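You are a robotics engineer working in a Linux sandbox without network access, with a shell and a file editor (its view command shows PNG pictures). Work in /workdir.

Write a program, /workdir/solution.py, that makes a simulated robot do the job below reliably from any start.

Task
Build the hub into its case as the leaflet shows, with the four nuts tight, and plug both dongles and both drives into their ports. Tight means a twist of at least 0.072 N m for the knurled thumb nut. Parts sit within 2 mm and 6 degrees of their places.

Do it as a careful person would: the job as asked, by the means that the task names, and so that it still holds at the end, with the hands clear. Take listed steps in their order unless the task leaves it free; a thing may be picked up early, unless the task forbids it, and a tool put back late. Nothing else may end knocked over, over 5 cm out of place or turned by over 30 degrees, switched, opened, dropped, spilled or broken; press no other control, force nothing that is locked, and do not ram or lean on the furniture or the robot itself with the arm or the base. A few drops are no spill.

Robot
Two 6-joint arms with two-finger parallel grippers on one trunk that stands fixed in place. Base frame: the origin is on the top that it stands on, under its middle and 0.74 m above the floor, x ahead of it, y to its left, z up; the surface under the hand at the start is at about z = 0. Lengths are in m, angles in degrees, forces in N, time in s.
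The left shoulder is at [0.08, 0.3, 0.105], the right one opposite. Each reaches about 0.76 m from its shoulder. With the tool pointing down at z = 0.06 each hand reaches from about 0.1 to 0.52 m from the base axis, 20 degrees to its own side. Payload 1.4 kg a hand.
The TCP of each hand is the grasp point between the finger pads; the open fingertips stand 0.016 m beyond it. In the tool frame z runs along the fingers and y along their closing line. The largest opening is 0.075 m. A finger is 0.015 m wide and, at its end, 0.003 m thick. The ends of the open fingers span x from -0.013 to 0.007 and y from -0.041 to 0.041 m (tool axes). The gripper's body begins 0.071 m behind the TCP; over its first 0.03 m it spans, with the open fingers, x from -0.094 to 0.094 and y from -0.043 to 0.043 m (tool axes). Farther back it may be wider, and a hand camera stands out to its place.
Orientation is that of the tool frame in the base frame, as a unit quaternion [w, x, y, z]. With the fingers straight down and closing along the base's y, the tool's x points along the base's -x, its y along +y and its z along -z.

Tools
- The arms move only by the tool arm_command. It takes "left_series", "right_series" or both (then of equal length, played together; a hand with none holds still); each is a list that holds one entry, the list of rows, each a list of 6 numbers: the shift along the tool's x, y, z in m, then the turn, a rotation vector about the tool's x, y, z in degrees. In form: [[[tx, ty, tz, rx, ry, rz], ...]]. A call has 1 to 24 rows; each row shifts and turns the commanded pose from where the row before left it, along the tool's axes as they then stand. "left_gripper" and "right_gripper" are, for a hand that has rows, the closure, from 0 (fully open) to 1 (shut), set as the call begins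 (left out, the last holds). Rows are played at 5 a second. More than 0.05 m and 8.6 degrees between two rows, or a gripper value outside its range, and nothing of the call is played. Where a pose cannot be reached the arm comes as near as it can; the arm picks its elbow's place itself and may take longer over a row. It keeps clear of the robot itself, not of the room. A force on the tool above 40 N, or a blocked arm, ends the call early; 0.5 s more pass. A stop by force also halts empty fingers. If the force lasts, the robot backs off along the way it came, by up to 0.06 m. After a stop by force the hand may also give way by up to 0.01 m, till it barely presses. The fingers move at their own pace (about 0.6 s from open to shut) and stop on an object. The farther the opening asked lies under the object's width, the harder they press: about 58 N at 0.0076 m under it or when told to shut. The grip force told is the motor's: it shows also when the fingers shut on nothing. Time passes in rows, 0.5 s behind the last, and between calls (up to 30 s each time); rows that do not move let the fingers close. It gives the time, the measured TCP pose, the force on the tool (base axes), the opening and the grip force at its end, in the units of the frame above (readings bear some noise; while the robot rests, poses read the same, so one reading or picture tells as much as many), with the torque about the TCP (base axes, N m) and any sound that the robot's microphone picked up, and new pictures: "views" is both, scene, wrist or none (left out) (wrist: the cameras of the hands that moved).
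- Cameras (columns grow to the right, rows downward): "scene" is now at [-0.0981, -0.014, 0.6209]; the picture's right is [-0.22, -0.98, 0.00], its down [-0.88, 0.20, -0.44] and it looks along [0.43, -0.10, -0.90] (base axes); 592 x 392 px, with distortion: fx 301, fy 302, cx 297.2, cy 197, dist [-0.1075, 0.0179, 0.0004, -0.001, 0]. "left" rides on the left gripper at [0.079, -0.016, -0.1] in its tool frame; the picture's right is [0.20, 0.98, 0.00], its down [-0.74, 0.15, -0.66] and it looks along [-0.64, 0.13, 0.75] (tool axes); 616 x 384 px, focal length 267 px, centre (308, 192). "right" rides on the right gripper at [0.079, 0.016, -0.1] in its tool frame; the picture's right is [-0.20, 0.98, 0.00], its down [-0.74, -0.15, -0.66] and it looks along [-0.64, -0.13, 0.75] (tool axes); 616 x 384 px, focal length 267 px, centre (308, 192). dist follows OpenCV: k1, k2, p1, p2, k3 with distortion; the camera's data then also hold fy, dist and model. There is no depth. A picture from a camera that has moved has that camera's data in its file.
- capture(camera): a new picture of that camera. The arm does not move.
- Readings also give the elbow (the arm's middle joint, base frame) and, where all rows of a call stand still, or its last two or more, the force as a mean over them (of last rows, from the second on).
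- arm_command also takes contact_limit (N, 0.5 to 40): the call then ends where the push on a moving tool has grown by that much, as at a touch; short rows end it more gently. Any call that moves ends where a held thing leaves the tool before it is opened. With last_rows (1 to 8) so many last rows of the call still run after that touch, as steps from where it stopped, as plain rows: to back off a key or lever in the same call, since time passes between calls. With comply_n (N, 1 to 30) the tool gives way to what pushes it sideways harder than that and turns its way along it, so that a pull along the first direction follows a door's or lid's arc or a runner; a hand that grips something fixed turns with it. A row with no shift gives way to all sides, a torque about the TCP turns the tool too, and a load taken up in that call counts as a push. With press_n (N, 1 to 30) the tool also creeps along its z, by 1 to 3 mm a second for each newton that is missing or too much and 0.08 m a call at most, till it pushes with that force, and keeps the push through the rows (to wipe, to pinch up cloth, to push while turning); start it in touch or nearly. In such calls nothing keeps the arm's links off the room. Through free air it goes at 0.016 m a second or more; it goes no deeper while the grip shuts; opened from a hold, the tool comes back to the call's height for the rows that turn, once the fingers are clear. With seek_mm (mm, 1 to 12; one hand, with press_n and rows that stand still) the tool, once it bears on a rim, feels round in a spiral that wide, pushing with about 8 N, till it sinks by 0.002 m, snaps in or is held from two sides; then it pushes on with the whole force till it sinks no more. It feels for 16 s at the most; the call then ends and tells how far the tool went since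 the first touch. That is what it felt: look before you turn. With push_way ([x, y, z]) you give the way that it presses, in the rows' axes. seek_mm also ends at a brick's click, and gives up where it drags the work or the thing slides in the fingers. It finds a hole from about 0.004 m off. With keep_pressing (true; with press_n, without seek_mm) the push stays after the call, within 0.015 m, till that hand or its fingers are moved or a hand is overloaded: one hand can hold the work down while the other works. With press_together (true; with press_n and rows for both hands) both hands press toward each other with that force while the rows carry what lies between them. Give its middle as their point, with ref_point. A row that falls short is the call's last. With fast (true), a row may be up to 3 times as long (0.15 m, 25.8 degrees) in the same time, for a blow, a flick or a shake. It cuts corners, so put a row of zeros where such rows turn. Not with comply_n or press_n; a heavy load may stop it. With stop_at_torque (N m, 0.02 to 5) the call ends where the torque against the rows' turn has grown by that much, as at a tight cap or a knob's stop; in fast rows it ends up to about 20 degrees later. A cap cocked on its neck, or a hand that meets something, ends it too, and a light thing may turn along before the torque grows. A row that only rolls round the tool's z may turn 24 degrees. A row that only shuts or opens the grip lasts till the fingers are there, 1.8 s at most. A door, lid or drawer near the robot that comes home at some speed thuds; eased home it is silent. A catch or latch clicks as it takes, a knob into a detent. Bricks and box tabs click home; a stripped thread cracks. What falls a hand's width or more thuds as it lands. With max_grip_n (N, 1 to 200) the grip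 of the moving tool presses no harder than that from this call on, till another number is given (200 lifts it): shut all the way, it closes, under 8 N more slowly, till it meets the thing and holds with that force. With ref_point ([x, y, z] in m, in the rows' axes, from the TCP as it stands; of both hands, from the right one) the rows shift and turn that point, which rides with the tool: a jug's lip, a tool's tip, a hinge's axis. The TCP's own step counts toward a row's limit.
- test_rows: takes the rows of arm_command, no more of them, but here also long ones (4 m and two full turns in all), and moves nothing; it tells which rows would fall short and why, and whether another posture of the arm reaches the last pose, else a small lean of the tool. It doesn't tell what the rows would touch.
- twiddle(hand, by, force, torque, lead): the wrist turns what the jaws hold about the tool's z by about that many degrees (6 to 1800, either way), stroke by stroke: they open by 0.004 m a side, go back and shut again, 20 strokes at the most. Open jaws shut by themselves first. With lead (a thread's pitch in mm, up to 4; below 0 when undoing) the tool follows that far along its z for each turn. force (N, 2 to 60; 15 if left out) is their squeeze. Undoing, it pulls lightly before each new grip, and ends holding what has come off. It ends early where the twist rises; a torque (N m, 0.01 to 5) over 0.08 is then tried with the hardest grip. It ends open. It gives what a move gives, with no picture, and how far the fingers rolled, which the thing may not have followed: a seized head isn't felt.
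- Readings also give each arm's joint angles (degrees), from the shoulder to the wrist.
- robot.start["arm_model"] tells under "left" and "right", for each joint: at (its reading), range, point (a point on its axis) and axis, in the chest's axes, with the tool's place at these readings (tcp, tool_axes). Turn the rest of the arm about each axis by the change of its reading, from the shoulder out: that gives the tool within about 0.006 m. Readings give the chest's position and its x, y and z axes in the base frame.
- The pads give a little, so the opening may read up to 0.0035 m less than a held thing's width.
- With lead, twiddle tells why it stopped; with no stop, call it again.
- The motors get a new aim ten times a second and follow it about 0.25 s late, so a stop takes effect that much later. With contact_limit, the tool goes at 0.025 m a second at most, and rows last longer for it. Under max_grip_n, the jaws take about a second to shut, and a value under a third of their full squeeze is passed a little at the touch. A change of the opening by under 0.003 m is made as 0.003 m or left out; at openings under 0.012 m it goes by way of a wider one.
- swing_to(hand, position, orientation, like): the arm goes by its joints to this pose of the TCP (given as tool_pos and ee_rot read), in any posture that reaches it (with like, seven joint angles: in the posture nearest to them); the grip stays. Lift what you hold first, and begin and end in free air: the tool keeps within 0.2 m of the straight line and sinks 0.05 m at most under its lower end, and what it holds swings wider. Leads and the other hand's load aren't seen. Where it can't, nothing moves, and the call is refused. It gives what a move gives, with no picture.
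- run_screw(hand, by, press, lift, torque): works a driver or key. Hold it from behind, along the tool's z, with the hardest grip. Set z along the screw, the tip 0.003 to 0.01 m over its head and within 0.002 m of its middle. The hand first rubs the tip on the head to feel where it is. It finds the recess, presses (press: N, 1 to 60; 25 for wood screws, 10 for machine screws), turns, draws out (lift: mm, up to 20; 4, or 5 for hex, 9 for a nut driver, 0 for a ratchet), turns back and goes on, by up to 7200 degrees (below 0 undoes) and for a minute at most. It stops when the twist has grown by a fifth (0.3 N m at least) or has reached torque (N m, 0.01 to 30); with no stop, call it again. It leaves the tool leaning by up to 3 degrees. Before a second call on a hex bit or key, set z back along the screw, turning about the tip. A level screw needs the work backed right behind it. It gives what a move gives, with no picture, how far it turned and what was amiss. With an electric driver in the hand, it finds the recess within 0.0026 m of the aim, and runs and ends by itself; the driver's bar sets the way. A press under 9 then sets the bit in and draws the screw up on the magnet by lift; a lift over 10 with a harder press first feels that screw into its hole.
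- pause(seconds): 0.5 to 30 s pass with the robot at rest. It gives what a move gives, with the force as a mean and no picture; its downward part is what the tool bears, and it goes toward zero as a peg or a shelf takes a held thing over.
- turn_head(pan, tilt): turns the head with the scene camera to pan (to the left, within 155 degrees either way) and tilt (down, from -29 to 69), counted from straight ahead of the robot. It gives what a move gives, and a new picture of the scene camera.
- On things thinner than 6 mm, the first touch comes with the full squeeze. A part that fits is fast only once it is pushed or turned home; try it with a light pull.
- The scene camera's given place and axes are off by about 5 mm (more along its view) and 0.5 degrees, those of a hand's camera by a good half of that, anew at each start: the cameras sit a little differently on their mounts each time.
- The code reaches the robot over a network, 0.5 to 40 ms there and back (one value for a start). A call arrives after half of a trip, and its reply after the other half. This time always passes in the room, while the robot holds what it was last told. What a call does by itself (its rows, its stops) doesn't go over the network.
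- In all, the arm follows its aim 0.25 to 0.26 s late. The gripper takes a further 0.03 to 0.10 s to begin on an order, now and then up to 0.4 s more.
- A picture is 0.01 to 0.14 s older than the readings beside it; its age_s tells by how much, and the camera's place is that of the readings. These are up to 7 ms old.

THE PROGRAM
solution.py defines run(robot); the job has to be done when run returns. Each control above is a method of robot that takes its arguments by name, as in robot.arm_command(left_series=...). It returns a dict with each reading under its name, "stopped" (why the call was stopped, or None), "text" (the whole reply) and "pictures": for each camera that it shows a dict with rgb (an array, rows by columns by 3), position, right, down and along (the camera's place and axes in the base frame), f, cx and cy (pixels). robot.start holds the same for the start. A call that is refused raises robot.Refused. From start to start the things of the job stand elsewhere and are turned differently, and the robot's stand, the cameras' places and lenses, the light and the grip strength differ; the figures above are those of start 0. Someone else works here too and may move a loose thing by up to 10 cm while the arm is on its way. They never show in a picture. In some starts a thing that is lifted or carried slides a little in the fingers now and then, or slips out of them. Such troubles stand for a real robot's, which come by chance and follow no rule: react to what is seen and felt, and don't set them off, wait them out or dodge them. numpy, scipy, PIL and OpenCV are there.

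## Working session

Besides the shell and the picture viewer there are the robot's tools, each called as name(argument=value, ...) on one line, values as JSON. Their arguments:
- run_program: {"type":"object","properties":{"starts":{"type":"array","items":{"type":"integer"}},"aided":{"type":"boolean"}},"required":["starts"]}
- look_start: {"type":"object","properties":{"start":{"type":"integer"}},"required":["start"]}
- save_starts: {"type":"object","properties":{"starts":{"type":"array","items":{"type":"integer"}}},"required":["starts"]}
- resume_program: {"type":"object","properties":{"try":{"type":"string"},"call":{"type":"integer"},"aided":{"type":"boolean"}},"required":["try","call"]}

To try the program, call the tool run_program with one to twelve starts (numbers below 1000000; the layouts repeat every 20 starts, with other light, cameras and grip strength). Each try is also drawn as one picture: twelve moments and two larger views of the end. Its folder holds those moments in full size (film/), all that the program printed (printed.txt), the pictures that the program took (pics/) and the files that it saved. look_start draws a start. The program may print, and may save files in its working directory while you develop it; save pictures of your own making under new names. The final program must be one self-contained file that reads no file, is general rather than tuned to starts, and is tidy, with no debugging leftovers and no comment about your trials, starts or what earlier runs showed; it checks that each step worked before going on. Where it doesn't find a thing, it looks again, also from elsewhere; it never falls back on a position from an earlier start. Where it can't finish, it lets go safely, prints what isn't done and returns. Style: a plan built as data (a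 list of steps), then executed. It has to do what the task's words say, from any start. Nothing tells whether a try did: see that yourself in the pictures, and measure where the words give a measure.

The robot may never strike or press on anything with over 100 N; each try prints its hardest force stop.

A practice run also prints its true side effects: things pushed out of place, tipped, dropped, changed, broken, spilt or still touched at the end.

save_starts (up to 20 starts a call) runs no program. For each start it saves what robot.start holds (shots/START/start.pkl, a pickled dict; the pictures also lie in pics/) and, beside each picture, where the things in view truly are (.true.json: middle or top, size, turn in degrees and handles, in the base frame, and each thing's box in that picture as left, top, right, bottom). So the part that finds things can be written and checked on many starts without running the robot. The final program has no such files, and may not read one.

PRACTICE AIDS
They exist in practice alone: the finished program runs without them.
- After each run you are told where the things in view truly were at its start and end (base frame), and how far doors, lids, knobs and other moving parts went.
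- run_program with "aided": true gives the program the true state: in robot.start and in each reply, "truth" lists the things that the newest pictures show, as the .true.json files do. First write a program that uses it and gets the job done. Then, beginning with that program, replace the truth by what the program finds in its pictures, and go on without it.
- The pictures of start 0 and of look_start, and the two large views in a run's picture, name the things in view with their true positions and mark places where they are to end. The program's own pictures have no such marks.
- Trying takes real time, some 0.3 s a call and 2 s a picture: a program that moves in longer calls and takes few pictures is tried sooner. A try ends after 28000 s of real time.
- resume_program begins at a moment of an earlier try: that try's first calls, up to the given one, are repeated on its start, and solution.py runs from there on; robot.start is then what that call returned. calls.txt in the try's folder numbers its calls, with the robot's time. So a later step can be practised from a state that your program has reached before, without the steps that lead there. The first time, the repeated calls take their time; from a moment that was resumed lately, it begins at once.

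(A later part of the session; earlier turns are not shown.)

run_program(starts=[236,237,238,239,240,241,242,243,248,253], aided=true)

```text
start 236: the program ran to its end; ended at 1884 s after 959 calls; force stops 0; side effects: none; picture: runs/052_start236/film.png
truly, at the start (base frame, m): soldered hub middle [0.321, 0.08, 0.028], turned -90.0 degrees; case cover middle [0.321, -0.19, 0.026], turned -90.0 degrees; knurled thumb nut middle [0.467, -0.097, 0.015], turned 168.0 degrees; short dongle middle [0.399, 0.055, 0.023], turned -90.0 degrees; long drive middle [0.387, -0.21, 0.023], turned -90.0 degrees; short dongle middle [0.399, -0.165, 0.023], turned -90.0 degrees; long drive middle [0.387, 0.1, 0.023], turned -90.0 degrees; yellow towel middle [0.311, 0.331, 0.022], its own corners [[0.363, 0.442, 0.007], [0.267, 0.43, 0.001], [0.25, 0.373, 0.009], [0.389, 0.239, 0.001]], 20% lying open; case bottom middle [0.311, -0.055, 0.043], turned -90.0 degrees; case kit board middle [0.321, -0.055, 0.015], turned -90.0 degrees; hub case leaflet middle [0.586, -0.055, 0.133], turned -90.0 degrees; teal t-shirt middle [0.268, -0.629, 0.046], its own corners (two of the hem, then the upper outer ends) [[0.169, -0.586, 0.002], [0.201, -0.605, 0.001], [0.171, -0.669, 0.03], [0.171, -0.654, 0.004]], the middle of its top edge [0.326, -0.65, 0.078], 12% lying open
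truly, at the end (base frame, m): soldered hub middle [0.312, -0.055, 0.044], turned -90.0 degrees; case cover middle [0.312, -0.055, 0.055], turned -91.0 degrees; short spacer middle [0.289, -0.031, 0.036], turned -20.0 degrees; long spacer middle [0.288, -0.031, 0.047], turned 82.0 degrees; long spacer middle [0.335, -0.032, 0.047], turned 30.0 degrees; short spacer middle [0.335, -0.031, 0.036], turned -67.0 degrees; long spacer middle [0.288, -0.078, 0.047], turned -54.0 degrees; long spacer middle [0.335, -0.078, 0.047], turned 6.0 degrees; knurled thumb nut middle [0.334, -0.078, 0.061], turned -136.0 degrees; knurled thumb nut middle [0.288, -0.031, 0.061], turned 58.0 degrees; knurled thumb nut middle [0.326, -0.041, 0.061], turned -133.0 degrees; knurled thumb nut middle [0.288, -0.078, 0.061], turned -79.0 degrees; short dongle middle [0.399, 0.055, 0.023], turned -90.0 degrees; long drive middle [0.387, -0.21, 0.023], turned -90.0 degrees; short dongle middle [0.399, -0.165, 0.023], turned -90.0 degrees; long drive middle [0.387, 0.1, 0.023], turned -90.0 degrees
[348] RETRY the long spacer is not well taken
[380] RETRY the hand does not get down to the long spacer
[905] RETRY the nut has slipped out of the fingers
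[942] RETRY the nut is not where it was
[959] RETRY the nut is not where it was
[959] ENDED the nut is not where it was
[886] STEP 13 screw nut [23.4 23.4 29.1]

start 237: the program ran to its end; ended at 2140 s after 1161 calls; force stops 0; side effects: none; picture: runs/052_start237/film.png
truly, at the start (base frame, m): soldered hub middle [0.271, 0.18, 0.028], turned -90.0 degrees; case cover middle [0.271, -0.09, 0.026], turned -90.0 degrees; knurled thumb nut middle [0.399, 0.208, 0.015], turned -152.0 degrees; knurled thumb nut middle [0.279, 0.117, 0.015], turned -86.0 degrees; short dongle middle [0.349, 0.155, 0.023], turned -90.0 degrees; long drive middle [0.337, -0.11, 0.023], turned -90.0 degrees; short dongle middle [0.349, -0.065, 0.023], turned -90.0 degrees; long drive middle [0.337, 0.2, 0.023], turned -90.0 degrees; yellow towel middle [0.261, 0.431, 0.022], its own corners [[0.313, 0.542, 0.007], [0.217, 0.53, 0.001], [0.2, 0.473, 0.009], [0.339, 0.339, 0.001]], 20% lying open; hub case leaflet middle [0.543, 0.1, 0.133], turned -89.0 degrees; teal t-shirt middle [0.218, -0.529, 0.046], its own corners (two of the hem, then the upper outer ends) [[0.119, -0.486, 0.002], [0.151, -0.505, 0.001], [0.121, -0.569, 0.03], [0.121, -0.554, 0.004]], the middle of its top edge [0.276, -0.55, 0.078], 12% lying open; case bottom middle [0.261, 0.045, 0.043], turned -90.0 degrees; case kit board middle [0.271, 0.045, 0.015], turned -90.0 degrees
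truly, at the end (base frame, m): soldered hub middle [0.261, 0.045, 0.044], turned -91.0 degrees; case cover middle [0.261, 0.045, 0.055], turned -91.0 degrees; long spacer middle [0.284, 0.022, 0.047], turned -14.0 degrees; long spacer middle [0.285, 0.068, 0.047], turned -175.0 degrees; long spacer middle [0.238, 0.069, 0.047], turned 78.0 degrees; knurled thumb nut middle [0.284, 0.022, 0.061], turned -45.0 degrees; knurled thumb nut middle [0.238, 0.069, 0.061], turned -92.0 degrees; knurled thumb nut middle [0.285, 0.068, 0.061], turned -120.0 degrees; knurled thumb nut middle [0.237, 0.022, 0.061], turned -75.0 degrees; short dongle middle [0.349, 0.155, 0.023], turned -90.0 degrees; long drive middle [0.337, -0.11, 0.023], turned -90.0 degrees; short dongle middle [0.349, -0.065, 0.023], turned -90.0 degrees; long drive middle [0.337, 0.2, 0.023], turned -90.0 degrees; case bottom middle [0.261, 0.045, 0.043], turned -91.0 degrees; case kit board middle [0.271, 0.045, 0.015], turned -90.0 degrees; teal t-shirt middle [0.218, -0.529, 0.046], its own corners (two of the hem, then the upper outer ends) [[0.119, -0.486, 0.002], [0.151, -0.505, 0.001], [0.121, -0.569, 0.03], [0.121, -0.554, 0.004]], the middle of its top edge [0.276, -0.55, 0.078], 12% lying open
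[150] RETRY the short spacer has slipped out of the fingers
[366] RETRY the long spacer does not go in
[841] RETRY the nut has slipped out of the fingers
[1012] STEP 13 screw nut [23.4 23.4 29.1]

start 238: the program ran to its end; ended at 2051 s after 1068 calls; force stops 0; side effects: none; picture: runs/052_start238/film.png
truly, at the start (base frame, m): soldered hub middle [0.371, 0.13, 0.028], turned -90.0 degrees; case cover middle [0.371, -0.14, 0.026], turned -90.0 degrees; knurled thumb nut middle [0.368, 0.21, 0.015], turned -85.0 degrees; knurled thumb nut middle [0.433, -0.212, 0.015], turned 46.0 degrees; short dongle middle [0.449, 0.105, 0.023], turned -90.0 degrees; long drive middle [0.437, -0.16, 0.023], turned -90.0 degrees; short dongle middle [0.449, -0.115, 0.023], turned -90.0 degrees; long drive middle [0.437, 0.15, 0.023], turned -90.0 degrees; yellow towel middle [0.361, 0.381, 0.022], its own corners [[0.413, 0.492, 0.007], [0.317, 0.48, 0.001], [0.3, 0.423, 0.009], [0.439, 0.289, 0.001]], 20% lying open; teal t-shirt middle [0.318, -0.579, 0.046], its own corners (two of the hem, then the upper outer ends) [[0.219, -0.536, 0.002], [0.251, -0.555, 0.001], [0.221, -0.619, 0.03], [0.221, -0.604, 0.004]], the middle of its top edge [0.376, -0.6, 0.078], 12% lying open; case bottom middle [0.361, -0.005, 0.043], turned -90.0 degrees; case kit board middle [0.371, -0.005, 0.015], turned -90.0 degrees; hub case leaflet middle [0.642, -0.04, 0.133], turned -90.0 degrees
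truly, at the end (base frame, m): soldered hub middle [0.361, -0.005, 0.044], turned -91.0 degrees; case cover middle [0.361, -0.005, 0.055], turned -91.0 degrees; long spacer middle [0.338, -0.028, 0.047], turned 134.0 degrees; short spacer middle [0.337, -0.027, 0.036], turned -155.0 degrees; long spacer middle [0.385, 0.018, 0.047], turned -147.0 degrees; long spacer middle [0.384, -0.029, 0.047], turned 117.0 degrees; knurled thumb nut middle [0.338, 0.019, 0.061], turned -76.0 degrees; knurled thumb nut middle [0.337, -0.028, 0.061], turned 102.0 degrees; knurled thumb nut middle [0.385, 0.018, 0.061], turned -59.0 degrees; knurled thumb nut middle [0.384, -0.028, 0.061], turned 179.0 degrees; short dongle middle [0.449, 0.105, 0.023], turned -90.0 degrees; long drive middle [0.437, -0.16, 0.023], turned -90.0 degrees; short dongle middle [0.449, -0.115, 0.023], turned -90.0 degrees; long drive middle [0.437, 0.15, 0.023], turned -90.0 degrees; case bottom middle [0.361, -0.005, 0.043], turned -91.0 degrees; case kit board middle [0.371, -0.005, 0.015], turned -90.0 degrees
[213] RETRY the short spacer has slipped out of the fingers
[899] RETRY the nut has slipped out of the fingers
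[878] STEP 13 screw nut [23.4 23.4 29.1]

start 239: the program ran to its end; ended at 2320 s after 1204 calls; force stops 0; side effects: none; picture: runs/052_start239/film.png
truly, at the start (base frame, m): soldered hub middle [0.371, 0.23, 0.028], turned -90.0 degrees; case cover middle [0.371, -0.04, 0.026], turned -90.0 degrees; knurled thumb nut middle [0.411, 0.322, 0.006], turned 0.0 degrees; knurled thumb nut middle [0.425, 0.15, 0.015], turned -168.0 degrees; short dongle middle [0.449, 0.205, 0.023], turned -90.0 degrees; long drive middle [0.437, -0.06, 0.023], turned -90.0 degrees; short dongle middle [0.449, -0.015, 0.023], turned -90.0 degrees; long drive middle [0.437, 0.25, 0.023], turned -90.0 degrees; teal t-shirt middle [0.318, -0.479, 0.046], its own corners (two of the hem, then the upper outer ends) [[0.219, -0.436, 0.002], [0.251, -0.455, 0.001], [0.221, -0.519, 0.03], [0.221, -0.504, 0.004]], the middle of its top edge [0.376, -0.5, 0.078], 12% lying open; yellow towel middle [0.361, 0.481, 0.022], its own corners [[0.413, 0.592, 0.007], [0.317, 0.58, 0.001], [0.3, 0.523, 0.009], [0.439, 0.389, 0.001]], 20% lying open; case bottom middle [0.361, 0.095, 0.043], turned -90.0 degrees; case kit board middle [0.371, 0.095, 0.015], turned -90.0 degrees; hub case leaflet middle [0.636, 0.095, 0.133], turned -90.0 degrees
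truly, at the end (base frame, m): soldered hub middle [0.361, 0.095, 0.044], turned -91.0 degrees; case cover middle [0.361, 0.095, 0.055], turned -91.0 degrees; short spacer middle [0.338, 0.119, 0.036], turned 1.0 degrees; long spacer middle [0.338, 0.072, 0.047], turned 16.0 degrees; short spacer middle [0.385, 0.118, 0.036], turned -28.0 degrees; long spacer middle [0.339, 0.119, 0.047], turned 78.0 degrees; long spacer middle [0.385, 0.118, 0.047], turned 69.0 degrees; knurled thumb nut middle [0.338, 0.119, 0.061], turned 134.0 degrees; knurled thumb nut middle [0.338, 0.072, 0.061], turned 179.0 degrees; knurled thumb nut middle [0.385, 0.118, 0.061], turned 74.0 degrees; short dongle middle [0.449, 0.205, 0.023], turned -90.0 degrees; long drive middle [0.437, -0.06, 0.023], turned -90.0 degrees; short dongle middle [0.449, -0.015, 0.023], turned -90.0 degrees; long drive middle [0.437, 0.25, 0.023], turned -90.0 degrees; case bottom middle [0.361, 0.095, 0.043], turned -91.0 degrees; case kit board middle [0.371, 0.095, 0.015], turned -90.0 degrees
[207] RETRY the short spacer has slipped out of the fingers
[449] RETRY the nut has slipped out of the fingers
[792] RETRY the jaws did not close on the nut
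[989] RETRY the nut is not where it was
[1031] RETRY the hand does not get down to the nut
[986] STEP 13 screw nut [23.4 23.4 29.1]

start 240: the program ran to its end; ended at 2246 s after 1180 calls; force stops 0; side effects: none; picture: runs/052_start240/film.png
truly, at the start (base frame, m): soldered hub middle [0.321, 0.18, 0.028], turned -90.0 degrees; case cover middle [0.321, -0.09, 0.026], turned -90.0 degrees; knurled thumb nut middle [0.428, 0.233, 0.015], turned 5.0 degrees; knurled thumb nut middle [0.441, 0.162, 0.015], turned -59.0 degrees; short dongle middle [0.399, 0.155, 0.023], turned -90.0 degrees; long drive middle [0.387, -0.11, 0.023], turned -90.0 degrees; short dongle middle [0.399, -0.065, 0.023], turned -90.0 degrees; long drive middle [0.387, 0.2, 0.023], turned -90.0 degrees; yellow towel middle [0.311, 0.431, 0.022], its own corners [[0.363, 0.542, 0.007], [0.267, 0.53, 0.001], [0.25, 0.473, 0.009], [0.389, 0.339, 0.001]], 20% lying open; teal t-shirt middle [0.268, -0.529, 0.046], its own corners (two of the hem, then the upper outer ends) [[0.169, -0.486, 0.002], [0.201, -0.505, 0.001], [0.171, -0.569, 0.03], [0.171, -0.554, 0.004]], the middle of its top edge [0.326, -0.55, 0.078], 12% lying open; case bottom middle [0.311, 0.045, 0.043], turned -90.0 degrees; case kit board middle [0.321, 0.045, 0.015], turned -90.0 degrees; hub case leaflet middle [0.593, 0.047, 0.133], turned -91.0 degrees
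truly, at the end (base frame, m): soldered hub middle [0.311, 0.045, 0.044], turned -91.0 degrees; case cover middle [0.312, 0.045, 0.055], turned -91.0 degrees; long spacer middle [0.335, 0.068, 0.047], turned 12.0 degrees; long spacer middle [0.334, 0.021, 0.047], turned -121.0 degrees; long spacer middle [0.288, 0.022, 0.047], turned 155.0 degrees; knurled thumb nut middle [0.288, 0.069, 0.061], turned -167.0 degrees; knurled thumb nut middle [0.287, 0.022, 0.061], turned -16.0 degrees; knurled thumb nut middle [0.335, 0.068, 0.061], turned -62.0 degrees; knurled thumb nut middle [0.334, 0.021, 0.061], turned -168.0 degrees; short dongle middle [0.399, 0.155, 0.023], turned -90.0 degrees; long drive middle [0.387, -0.11, 0.023], turned -90.0 degrees; short dongle middle [0.399, -0.065, 0.023], turned -90.0 degrees; long drive middle [0.387, 0.2, 0.023], turned -90.0 degrees; case bottom middle [0.311, 0.045, 0.043], turned -91.0 degrees; case kit board middle [0.321, 0.045, 0.015], turned -90.0 degrees; teal t-shirt middle [0.268, -0.529, 0.046], its own corners (two of the hem, then the upper outer ends) [[0.169, -0.486, 0.002], [0.201, -0.505, 0.001], [0.171, -0.569, 0.03], [0.171, -0.554, 0.004]], the middle of its top edge [0.326, -0.55, 0.078], 12% lying open
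[174] RETRY the short spacer has slipped out of the fingers
[445] RETRY the hand does not get down to the long spacer
[450] RETRY no hand can move the long spacer
[867] RETRY the nut has slipped out of the fingers
[1031] STEP 13 screw nut [23.4 23.4 29.1]

start 241: the program ran to its end; ended at 1749 s after 885 calls; force stops 0; side effects: hc kit is still touched; picture: runs/052_start241/film.png
truly, at the start (base frame, m): soldered hub middle [0.371, 0.23, 0.028], turned -90.0 degrees; case cover middle [0.371, -0.04, 0.026], turned -90.0 degrees; knurled thumb nut middle [0.405, -0.131, 0.006], turned 0.0 degrees; short dongle middle [0.449, 0.205, 0.023], turned -90.0 degrees; long drive middle [0.437, -0.06, 0.023], turned -90.0 degrees; short dongle middle [0.449, -0.015, 0.023], turned -90.0 degrees; long drive middle [0.437, 0.25, 0.023], turned -90.0 degrees; yellow towel middle [0.361, 0.481, 0.022], its own corners [[0.413, 0.592, 0.007], [0.317, 0.58, 0.001], [0.3, 0.523, 0.009], [0.439, 0.389, 0.001]], 20% lying open; teal t-shirt middle [0.318, -0.479, 0.046], its own corners (two of the hem, then the upper outer ends) [[0.219, -0.436, 0.002], [0.251, -0.455, 0.001], [0.221, -0.519, 0.03], [0.221, -0.504, 0.004]], the middle of its top edge [0.376, -0.5, 0.078], 12% lying open; case bottom middle [0.361, 0.095, 0.043], turned -90.0 degrees; case kit board middle [0.371, 0.095, 0.015], turned -90.0 degrees; hub case leaflet middle [0.645, 0.082, 0.133], turned -91.0 degrees
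truly, at the end (base frame, m): soldered hub middle [0.361, 0.095, 0.044], turned -90.0 degrees; case cover middle [0.361, 0.095, 0.055], turned -90.0 degrees; short spacer middle [0.338, 0.119, 0.036], turned 56.0 degrees; long spacer middle [0.338, 0.119, 0.047], turned 5.0 degrees; long spacer middle [0.385, 0.072, 0.047], turned -23.0 degrees; short spacer middle [0.385, 0.119, 0.036], turned 20.0 degrees; long spacer middle [0.385, 0.118, 0.047], turned 113.0 degrees; knurled thumb nut middle [0.384, 0.072, 0.063], turned 180.0 degrees; knurled thumb nut middle [0.405, -0.131, 0.006], turned 0.0 degrees; knurled thumb nut middle [0.338, 0.119, 0.061], turned -147.0 degrees; short dongle middle [0.449, 0.205, 0.023], turned -90.0 degrees; long drive middle [0.437, -0.06, 0.023], turned -90.0 degrees; short dongle middle [0.449, -0.015, 0.023], turned -90.0 degrees; long drive middle [0.437, 0.25, 0.023], turned -90.0 degrees; yellow towel middle [0.361, 0.481, 0.022], its own corners [[0.413, 0.592, 0.007], [0.317, 0.58, 0.001], [0.3, 0.523, 0.009], [0.439, 0.389, 0.001]], 20% lying open; case kit board middle [0.371, 0.095, 0.015], turned -90.0 degrees
[163] RETRY the short spacer has slipped out of the fingers
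[765] RETRY something is in the way of the nut
[767] RETRY the nut has slipped out of the fingers
[885] RETRY the hand does not get down to the nut
[885] ENDED the hand does not get down to the nut
[725] STEP 12 screw nut [ 23.4 -23.4  29.1]

start 242: the program ran to its end; ended at 1989 s after 1064 calls; force stops 0; side effects: none; picture: runs/052_start242/film.png
truly, at the start (base frame, m): soldered hub middle [0.321, 0.08, 0.028], turned -90.0 degrees; case cover middle [0.321, -0.19, 0.026], turned -90.0 degrees; knurled thumb nut middle [0.463, -0.164, 0.015], turned -32.0 degrees; knurled thumb nut middle [0.439, 0.161, 0.015], turned 110.0 degrees; short dongle middle [0.399, 0.055, 0.023], turned -90.0 degrees; long drive middle [0.387, -0.21, 0.023], turned -90.0 degrees; short dongle middle [0.399, -0.165, 0.023], turned -90.0 degrees; long drive middle [0.387, 0.1, 0.023], turned -90.0 degrees; yellow towel middle [0.311, 0.331, 0.022], its own corners [[0.363, 0.442, 0.007], [0.267, 0.43, 0.001], [0.25, 0.373, 0.009], [0.389, 0.239, 0.001]], 20% lying open; case bottom middle [0.311, -0.055, 0.043], turned -90.0 degrees; case kit board middle [0.321, -0.055, 0.015], turned -90.0 degrees; hub case leaflet middle [0.597, -0.032, 0.133], turned -90.0 degrees; teal t-shirt middle [0.268, -0.629, 0.046], its own corners (two of the hem, then the upper outer ends) [[0.169, -0.586, 0.002], [0.201, -0.605, 0.001], [0.171, -0.669, 0.03], [0.171, -0.654, 0.004]], the middle of its top edge [0.326, -0.65, 0.078], 12% lying open
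truly, at the end (base frame, m): soldered hub middle [0.311, -0.055, 0.044], turned -91.0 degrees; case cover middle [0.311, -0.055, 0.055], turned -91.0 degrees; long spacer middle [0.334, -0.079, 0.047], turned 157.0 degrees; long spacer middle [0.288, -0.032, 0.047], turned 49.0 degrees; long spacer middle [0.334, -0.032, 0.047], turned 14.0 degrees; knurled thumb nut middle [0.288, -0.031, 0.061], turned -34.0 degrees; knurled thumb nut middle [0.287, -0.078, 0.061], turned -133.0 degrees; knurled thumb nut middle [0.334, -0.032, 0.061], turned 147.0 degrees; knurled thumb nut middle [0.334, -0.079, 0.061], turned 43.0 degrees; short dongle middle [0.399, 0.055, 0.023], turned -90.0 degrees; long drive middle [0.387, -0.21, 0.023], turned -90.0 degrees; short dongle middle [0.399, -0.165, 0.023], turned -90.0 degrees; long drive middle [0.387, 0.1, 0.023], turned -90.0 degrees; case bottom middle [0.311, -0.055, 0.043], turned -91.0 degrees; case kit board middle [0.321, -0.055, 0.015], turned -90.0 degrees; teal t-shirt middle [0.268, -0.629, 0.046], its own corners (two of the hem, then the upper outer ends) [[0.169, -0.586, 0.002], [0.201, -0.605, 0.001], [0.171, -0.669, 0.03], [0.171, -0.654, 0.004]], the middle of its top edge [0.326, -0.65, 0.078], 12% lying open
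[204] RETRY the short spacer has slipped out of the fingers
[443] RETRY the nut has slipped out of the fingers
[909] STEP 13 screw nut [23.4 23.4 29.1]

start 243: the program ran to its end; ended at 2133 s after 1103 calls; force stops 0; side effects: none; picture: runs/052_start243/film.png
truly, at the start (base frame, m): soldered hub middle [0.371, 0.08, 0.028], turned -90.0 degrees; case cover middle [0.371, -0.19, 0.026], turned -90.0 degrees; knurled thumb nut middle [0.389, -0.108, 0.015], turned -18.0 degrees; knurled thumb nut middle [0.366, 0.045, 0.015], turned -178.0 degrees; short dongle middle [0.449, 0.055, 0.023], turned -90.0 degrees; long drive middle [0.437, -0.21, 0.023], turned -90.0 degrees; short dongle middle [0.449, -0.165, 0.023], turned -90.0 degrees; long drive middle [0.437, 0.1, 0.023], turned -90.0 degrees; yellow towel middle [0.361, 0.331, 0.022], its own corners [[0.413, 0.442, 0.007], [0.317, 0.43, 0.001], [0.3, 0.373, 0.009], [0.439, 0.239, 0.001]], 20% lying open; case bottom middle [0.361, -0.055, 0.043], turned -90.0 degrees; case kit board middle [0.371, -0.055, 0.015], turned -90.0 degrees; teal t-shirt middle [0.318, -0.629, 0.046], its own corners (two of the hem, then the upper outer ends) [[0.219, -0.586, 0.002], [0.251, -0.605, 0.001], [0.221, -0.669, 0.03], [0.221, -0.654, 0.004]], the middle of its top edge [0.376, -0.65, 0.078], 12% lying open; hub case leaflet middle [0.64, -0.036, 0.133], turned -89.0 degrees
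truly, at the end (base frame, m): soldered hub middle [0.361, -0.055, 0.044], turned -91.0 degrees; case cover middle [0.361, -0.055, 0.055], turned -91.0 degrees; short spacer middle [0.384, -0.032, 0.036], turned -156.0 degrees; long spacer middle [0.384, -0.079, 0.047], turned -23.0 degrees; long spacer middle [0.338, -0.032, 0.047], turned 157.0 degrees; short spacer middle [0.338, -0.031, 0.036], turned -30.0 degrees; long spacer middle [0.384, -0.032, 0.047], turned 45.0 degrees; knurled thumb nut middle [0.384, -0.078, 0.061], turned 133.0 degrees; knurled thumb nut middle [0.385, -0.032, 0.061], turned 57.0 degrees; knurled thumb nut middle [0.337, -0.078, 0.061], turned 119.0 degrees; knurled thumb nut middle [0.338, -0.031, 0.061], turned -31.0 degrees; short dongle middle [0.449, 0.055, 0.023], turned -90.0 degrees; long drive middle [0.437, -0.21, 0.023], turned -90.0 degrees; short dongle middle [0.449, -0.165, 0.023], turned -90.0 degrees; long drive middle [0.437, 0.1, 0.023], turned -90.0 degrees; case bottom middle [0.361, -0.055, 0.043], turned -91.0 degrees
[226] RETRY the short spacer has slipped out of the fingers
[434] RETRY the nut has slipped out of the fingers
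[903] STEP 13 screw nut [23.4 23.4 29.1]

start 248: the program ran to its end; ended at 2166 s after 990 calls; force stops 0; side effects: hc nut0 is still touched; picture: runs/052_start248/film.png
truly, at the start (base frame, m): soldered hub middle [0.321, 0.23, 0.028], turned -90.0 degrees; case cover middle [0.321, -0.04, 0.026], turned -90.0 degrees; knurled thumb nut middle [0.441, -0.118, 0.015], turned 109.0 degrees; knurled thumb nut middle [0.293, 0.271, 0.015], turned 70.0 degrees; knurled thumb nut middle [0.349, 0.147, 0.015], turned -77.0 degrees; knurled thumb nut middle [0.437, 0.273, 0.015], turned -2.0 degrees; short dongle middle [0.399, 0.205, 0.023], turned -90.0 degrees; long drive middle [0.387, -0.06, 0.023], turned -90.0 degrees; short dongle middle [0.399, -0.015, 0.023], turned -90.0 degrees; long drive middle [0.387, 0.25, 0.023], turned -90.0 degrees; yellow towel middle [0.311, 0.481, 0.022], its own corners [[0.363, 0.592, 0.007], [0.267, 0.58, 0.001], [0.25, 0.523, 0.009], [0.389, 0.389, 0.001]], 20% lying open; teal t-shirt middle [0.268, -0.479, 0.046], its own corners (two of the hem, then the upper outer ends) [[0.169, -0.436, 0.002], [0.201, -0.455, 0.001], [0.171, -0.519, 0.03], [0.171, -0.504, 0.004]], the middle of its top edge [0.326, -0.5, 0.078], 12% lying open; case bottom middle [0.311, 0.095, 0.043], turned -90.0 degrees; case kit board middle [0.321, 0.095, 0.015], turned -90.0 degrees; hub case leaflet middle [0.589, 0.106, 0.133], turned -91.0 degrees
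truly, at the end (base frame, m): soldered hub middle [0.311, 0.095, 0.044], turned -91.0 degrees; case cover middle [0.311, 0.095, 0.055], turned -90.0 degrees; long spacer middle [0.288, 0.119, 0.047], turned 71.0 degrees; short spacer middle [0.288, 0.072, 0.036], turned -109.0 degrees; long spacer middle [0.334, 0.071, 0.047], turned 19.0 degrees; long spacer middle [0.288, 0.072, 0.047], turned -108.0 degrees; long spacer middle [0.335, 0.118, 0.047], turned -25.0 degrees; knurled thumb nut middle [0.335, 0.072, 0.072], turned -118.0 degrees; knurled thumb nut middle [0.287, 0.072, 0.061], turned 69.0 degrees; knurled thumb nut middle [0.288, 0.119, 0.061], turned -166.0 degrees; knurled thumb nut middle [0.334, 0.072, 0.063], turned 130.0 degrees; short dongle middle [0.399, 0.205, 0.023], turned -90.0 degrees; long drive middle [0.387, -0.06, 0.023], turned -90.0 degrees; short dongle middle [0.399, -0.015, 0.023], turned -90.0 degrees; long drive middle [0.387, 0.25, 0.023], turned -90.0 degrees; case bottom middle [0.311, 0.095, 0.043], turned -91.0 degrees
[214] RETRY the short spacer has slipped out of the fingers
[719] RETRY the nut has slipped out of the fingers
[869] RETRY something is in the way of the nut
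[990] RETRY something is in the way of the nut
[990] ENDED something is in the way of the nut
[695] STEP 12 screw nut [ 23.4 -23.4  29.1]

start 253: the program ran to its end; ended at 1690 s after 905 calls; force stops 0; side effects: none; picture: runs/052_start253/film.png
truly, at the start (base frame, m): soldered hub middle [0.371, 0.03, 0.028], turned -90.0 degrees; case cover middle [0.371, -0.24, 0.026], turned -90.0 degrees; knurled thumb nut middle [0.439, -0.163, 0.015], turned 142.0 degrees; knurled thumb nut middle [0.463, 0.15, 0.006], turned 149.0 degrees; short dongle middle [0.449, 0.005, 0.023], turned -90.0 degrees; long drive middle [0.437, -0.26, 0.023], turned -90.0 degrees; short dongle middle [0.449, -0.215, 0.023], turned -90.0 degrees; long drive middle [0.437, 0.05, 0.023], turned -90.0 degrees; yellow towel middle [0.361, 0.281, 0.022], its own corners [[0.413, 0.392, 0.007], [0.317, 0.38, 0.001], [0.3, 0.323, 0.009], [0.439, 0.189, 0.001]], 20% lying open; case bottom middle [0.361, -0.105, 0.043], turned -90.0 degrees; case kit board middle [0.371, -0.105, 0.015], turned -90.0 degrees; hub case leaflet middle [0.638, -0.082, 0.133], turned -90.0 degrees; teal t-shirt middle [0.318, -0.679, 0.046], its own corners (two of the hem, then the upper outer ends) [[0.219, -0.636, 0.002], [0.251, -0.655, 0.001], [0.221, -0.719, 0.03], [0.221, -0.704, 0.004]], the middle of its top edge [0.376, -0.7, 0.078], 12% lying open; blue test lead middle [0.393, 0.72, 0.002]
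truly, at the end (base frame, m): soldered hub middle [0.361, -0.105, 0.044], turned -90.0 degrees; case cover middle [0.361, -0.105, 0.055], turned -90.0 degrees; short spacer middle [0.384, -0.128, 0.036], turned -157.0 degrees; long spacer middle [0.338, -0.128, 0.047], turned 17.0 degrees; long spacer middle [0.384, -0.129, 0.047], turned -75.0 degrees; long spacer middle [0.338, -0.081, 0.047], turned -156.0 degrees; short spacer middle [0.338, -0.128, 0.036], turned 70.0 degrees; long spacer middle [0.384, -0.082, 0.047], turned 90.0 degrees; knurled thumb nut middle [0.338, -0.081, 0.061], turned -175.0 degrees; knurled thumb nut middle [0.384, -0.128, 0.061], turned -1.0 degrees; knurled thumb nut middle [0.384, -0.082, 0.063], turned -26.0 degrees; knurled thumb nut middle [0.337, -0.128, 0.061], turned -135.0 degrees; short dongle middle [0.449, 0.005, 0.023], turned -90.0 degrees; long drive middle [0.437, -0.26, 0.023], turned -90.0 degrees; short dongle middle [0.449, -0.215, 0.023], turned -90.0 degrees; long drive middle [0.438, 0.05, 0.023], turned -90.0 degrees
[125] RETRY the short spacer has slipped out of the fingers
[854] RETRY the hand does not get down to the nut
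[903] RETRY something is in the way of the nut
[905] RETRY the nut has slipped out of the fingers
[905] ENDED the nut has slipped out of the fingers
[844] STEP 13 screw nut [23.4 23.4 29.1]
```

```bash
cd /workdir; ls; ls -d tries/052* runs/052* 2>/dev/null | head -20; cat dev/g.sh; wc -l src/*.py
```

```text
__pycache__
dev
old
pics
runs
shots
solution.py
src
start0
runs/052_start236
runs/052_start237
runs/052_start238
runs/052_start239
runs/052_start240
runs/052_start241
runs/052_start242
runs/052_start243
runs/052_start248
runs/052_start253
#!/bin/bash
# g.sh run start from to [pattern] [width]
f=$(ls -d /workdir/runs/$(printf %03d $1)_start$2)/log.txt
awk -v a=$3 -v b=$4 '{n=substr($1,2)+0; if ($1 ~ /^\[[0-9]+\]$/) c=n; if (c>=a && c<=b) print}' $f | grep -v "None \[.stops so far[^]]*N.\]$" | grep -E "${5:-.}" | sed 's/  */ /g; s/\[ /[/g; s/ \]/]/g' | cut -c1-${6:-170}
    92 src/00_head.py
    72 src/10_solids.py
   106 src/20_kit.py
   238 src/30_view.py
   314 src/40_arm.py
   204 src/50_bench.py
   170 src/60_moves.py
   191 src/65_find.py
   464 src/70_skills.py
    31 src/90_run.py
  1882 total
```

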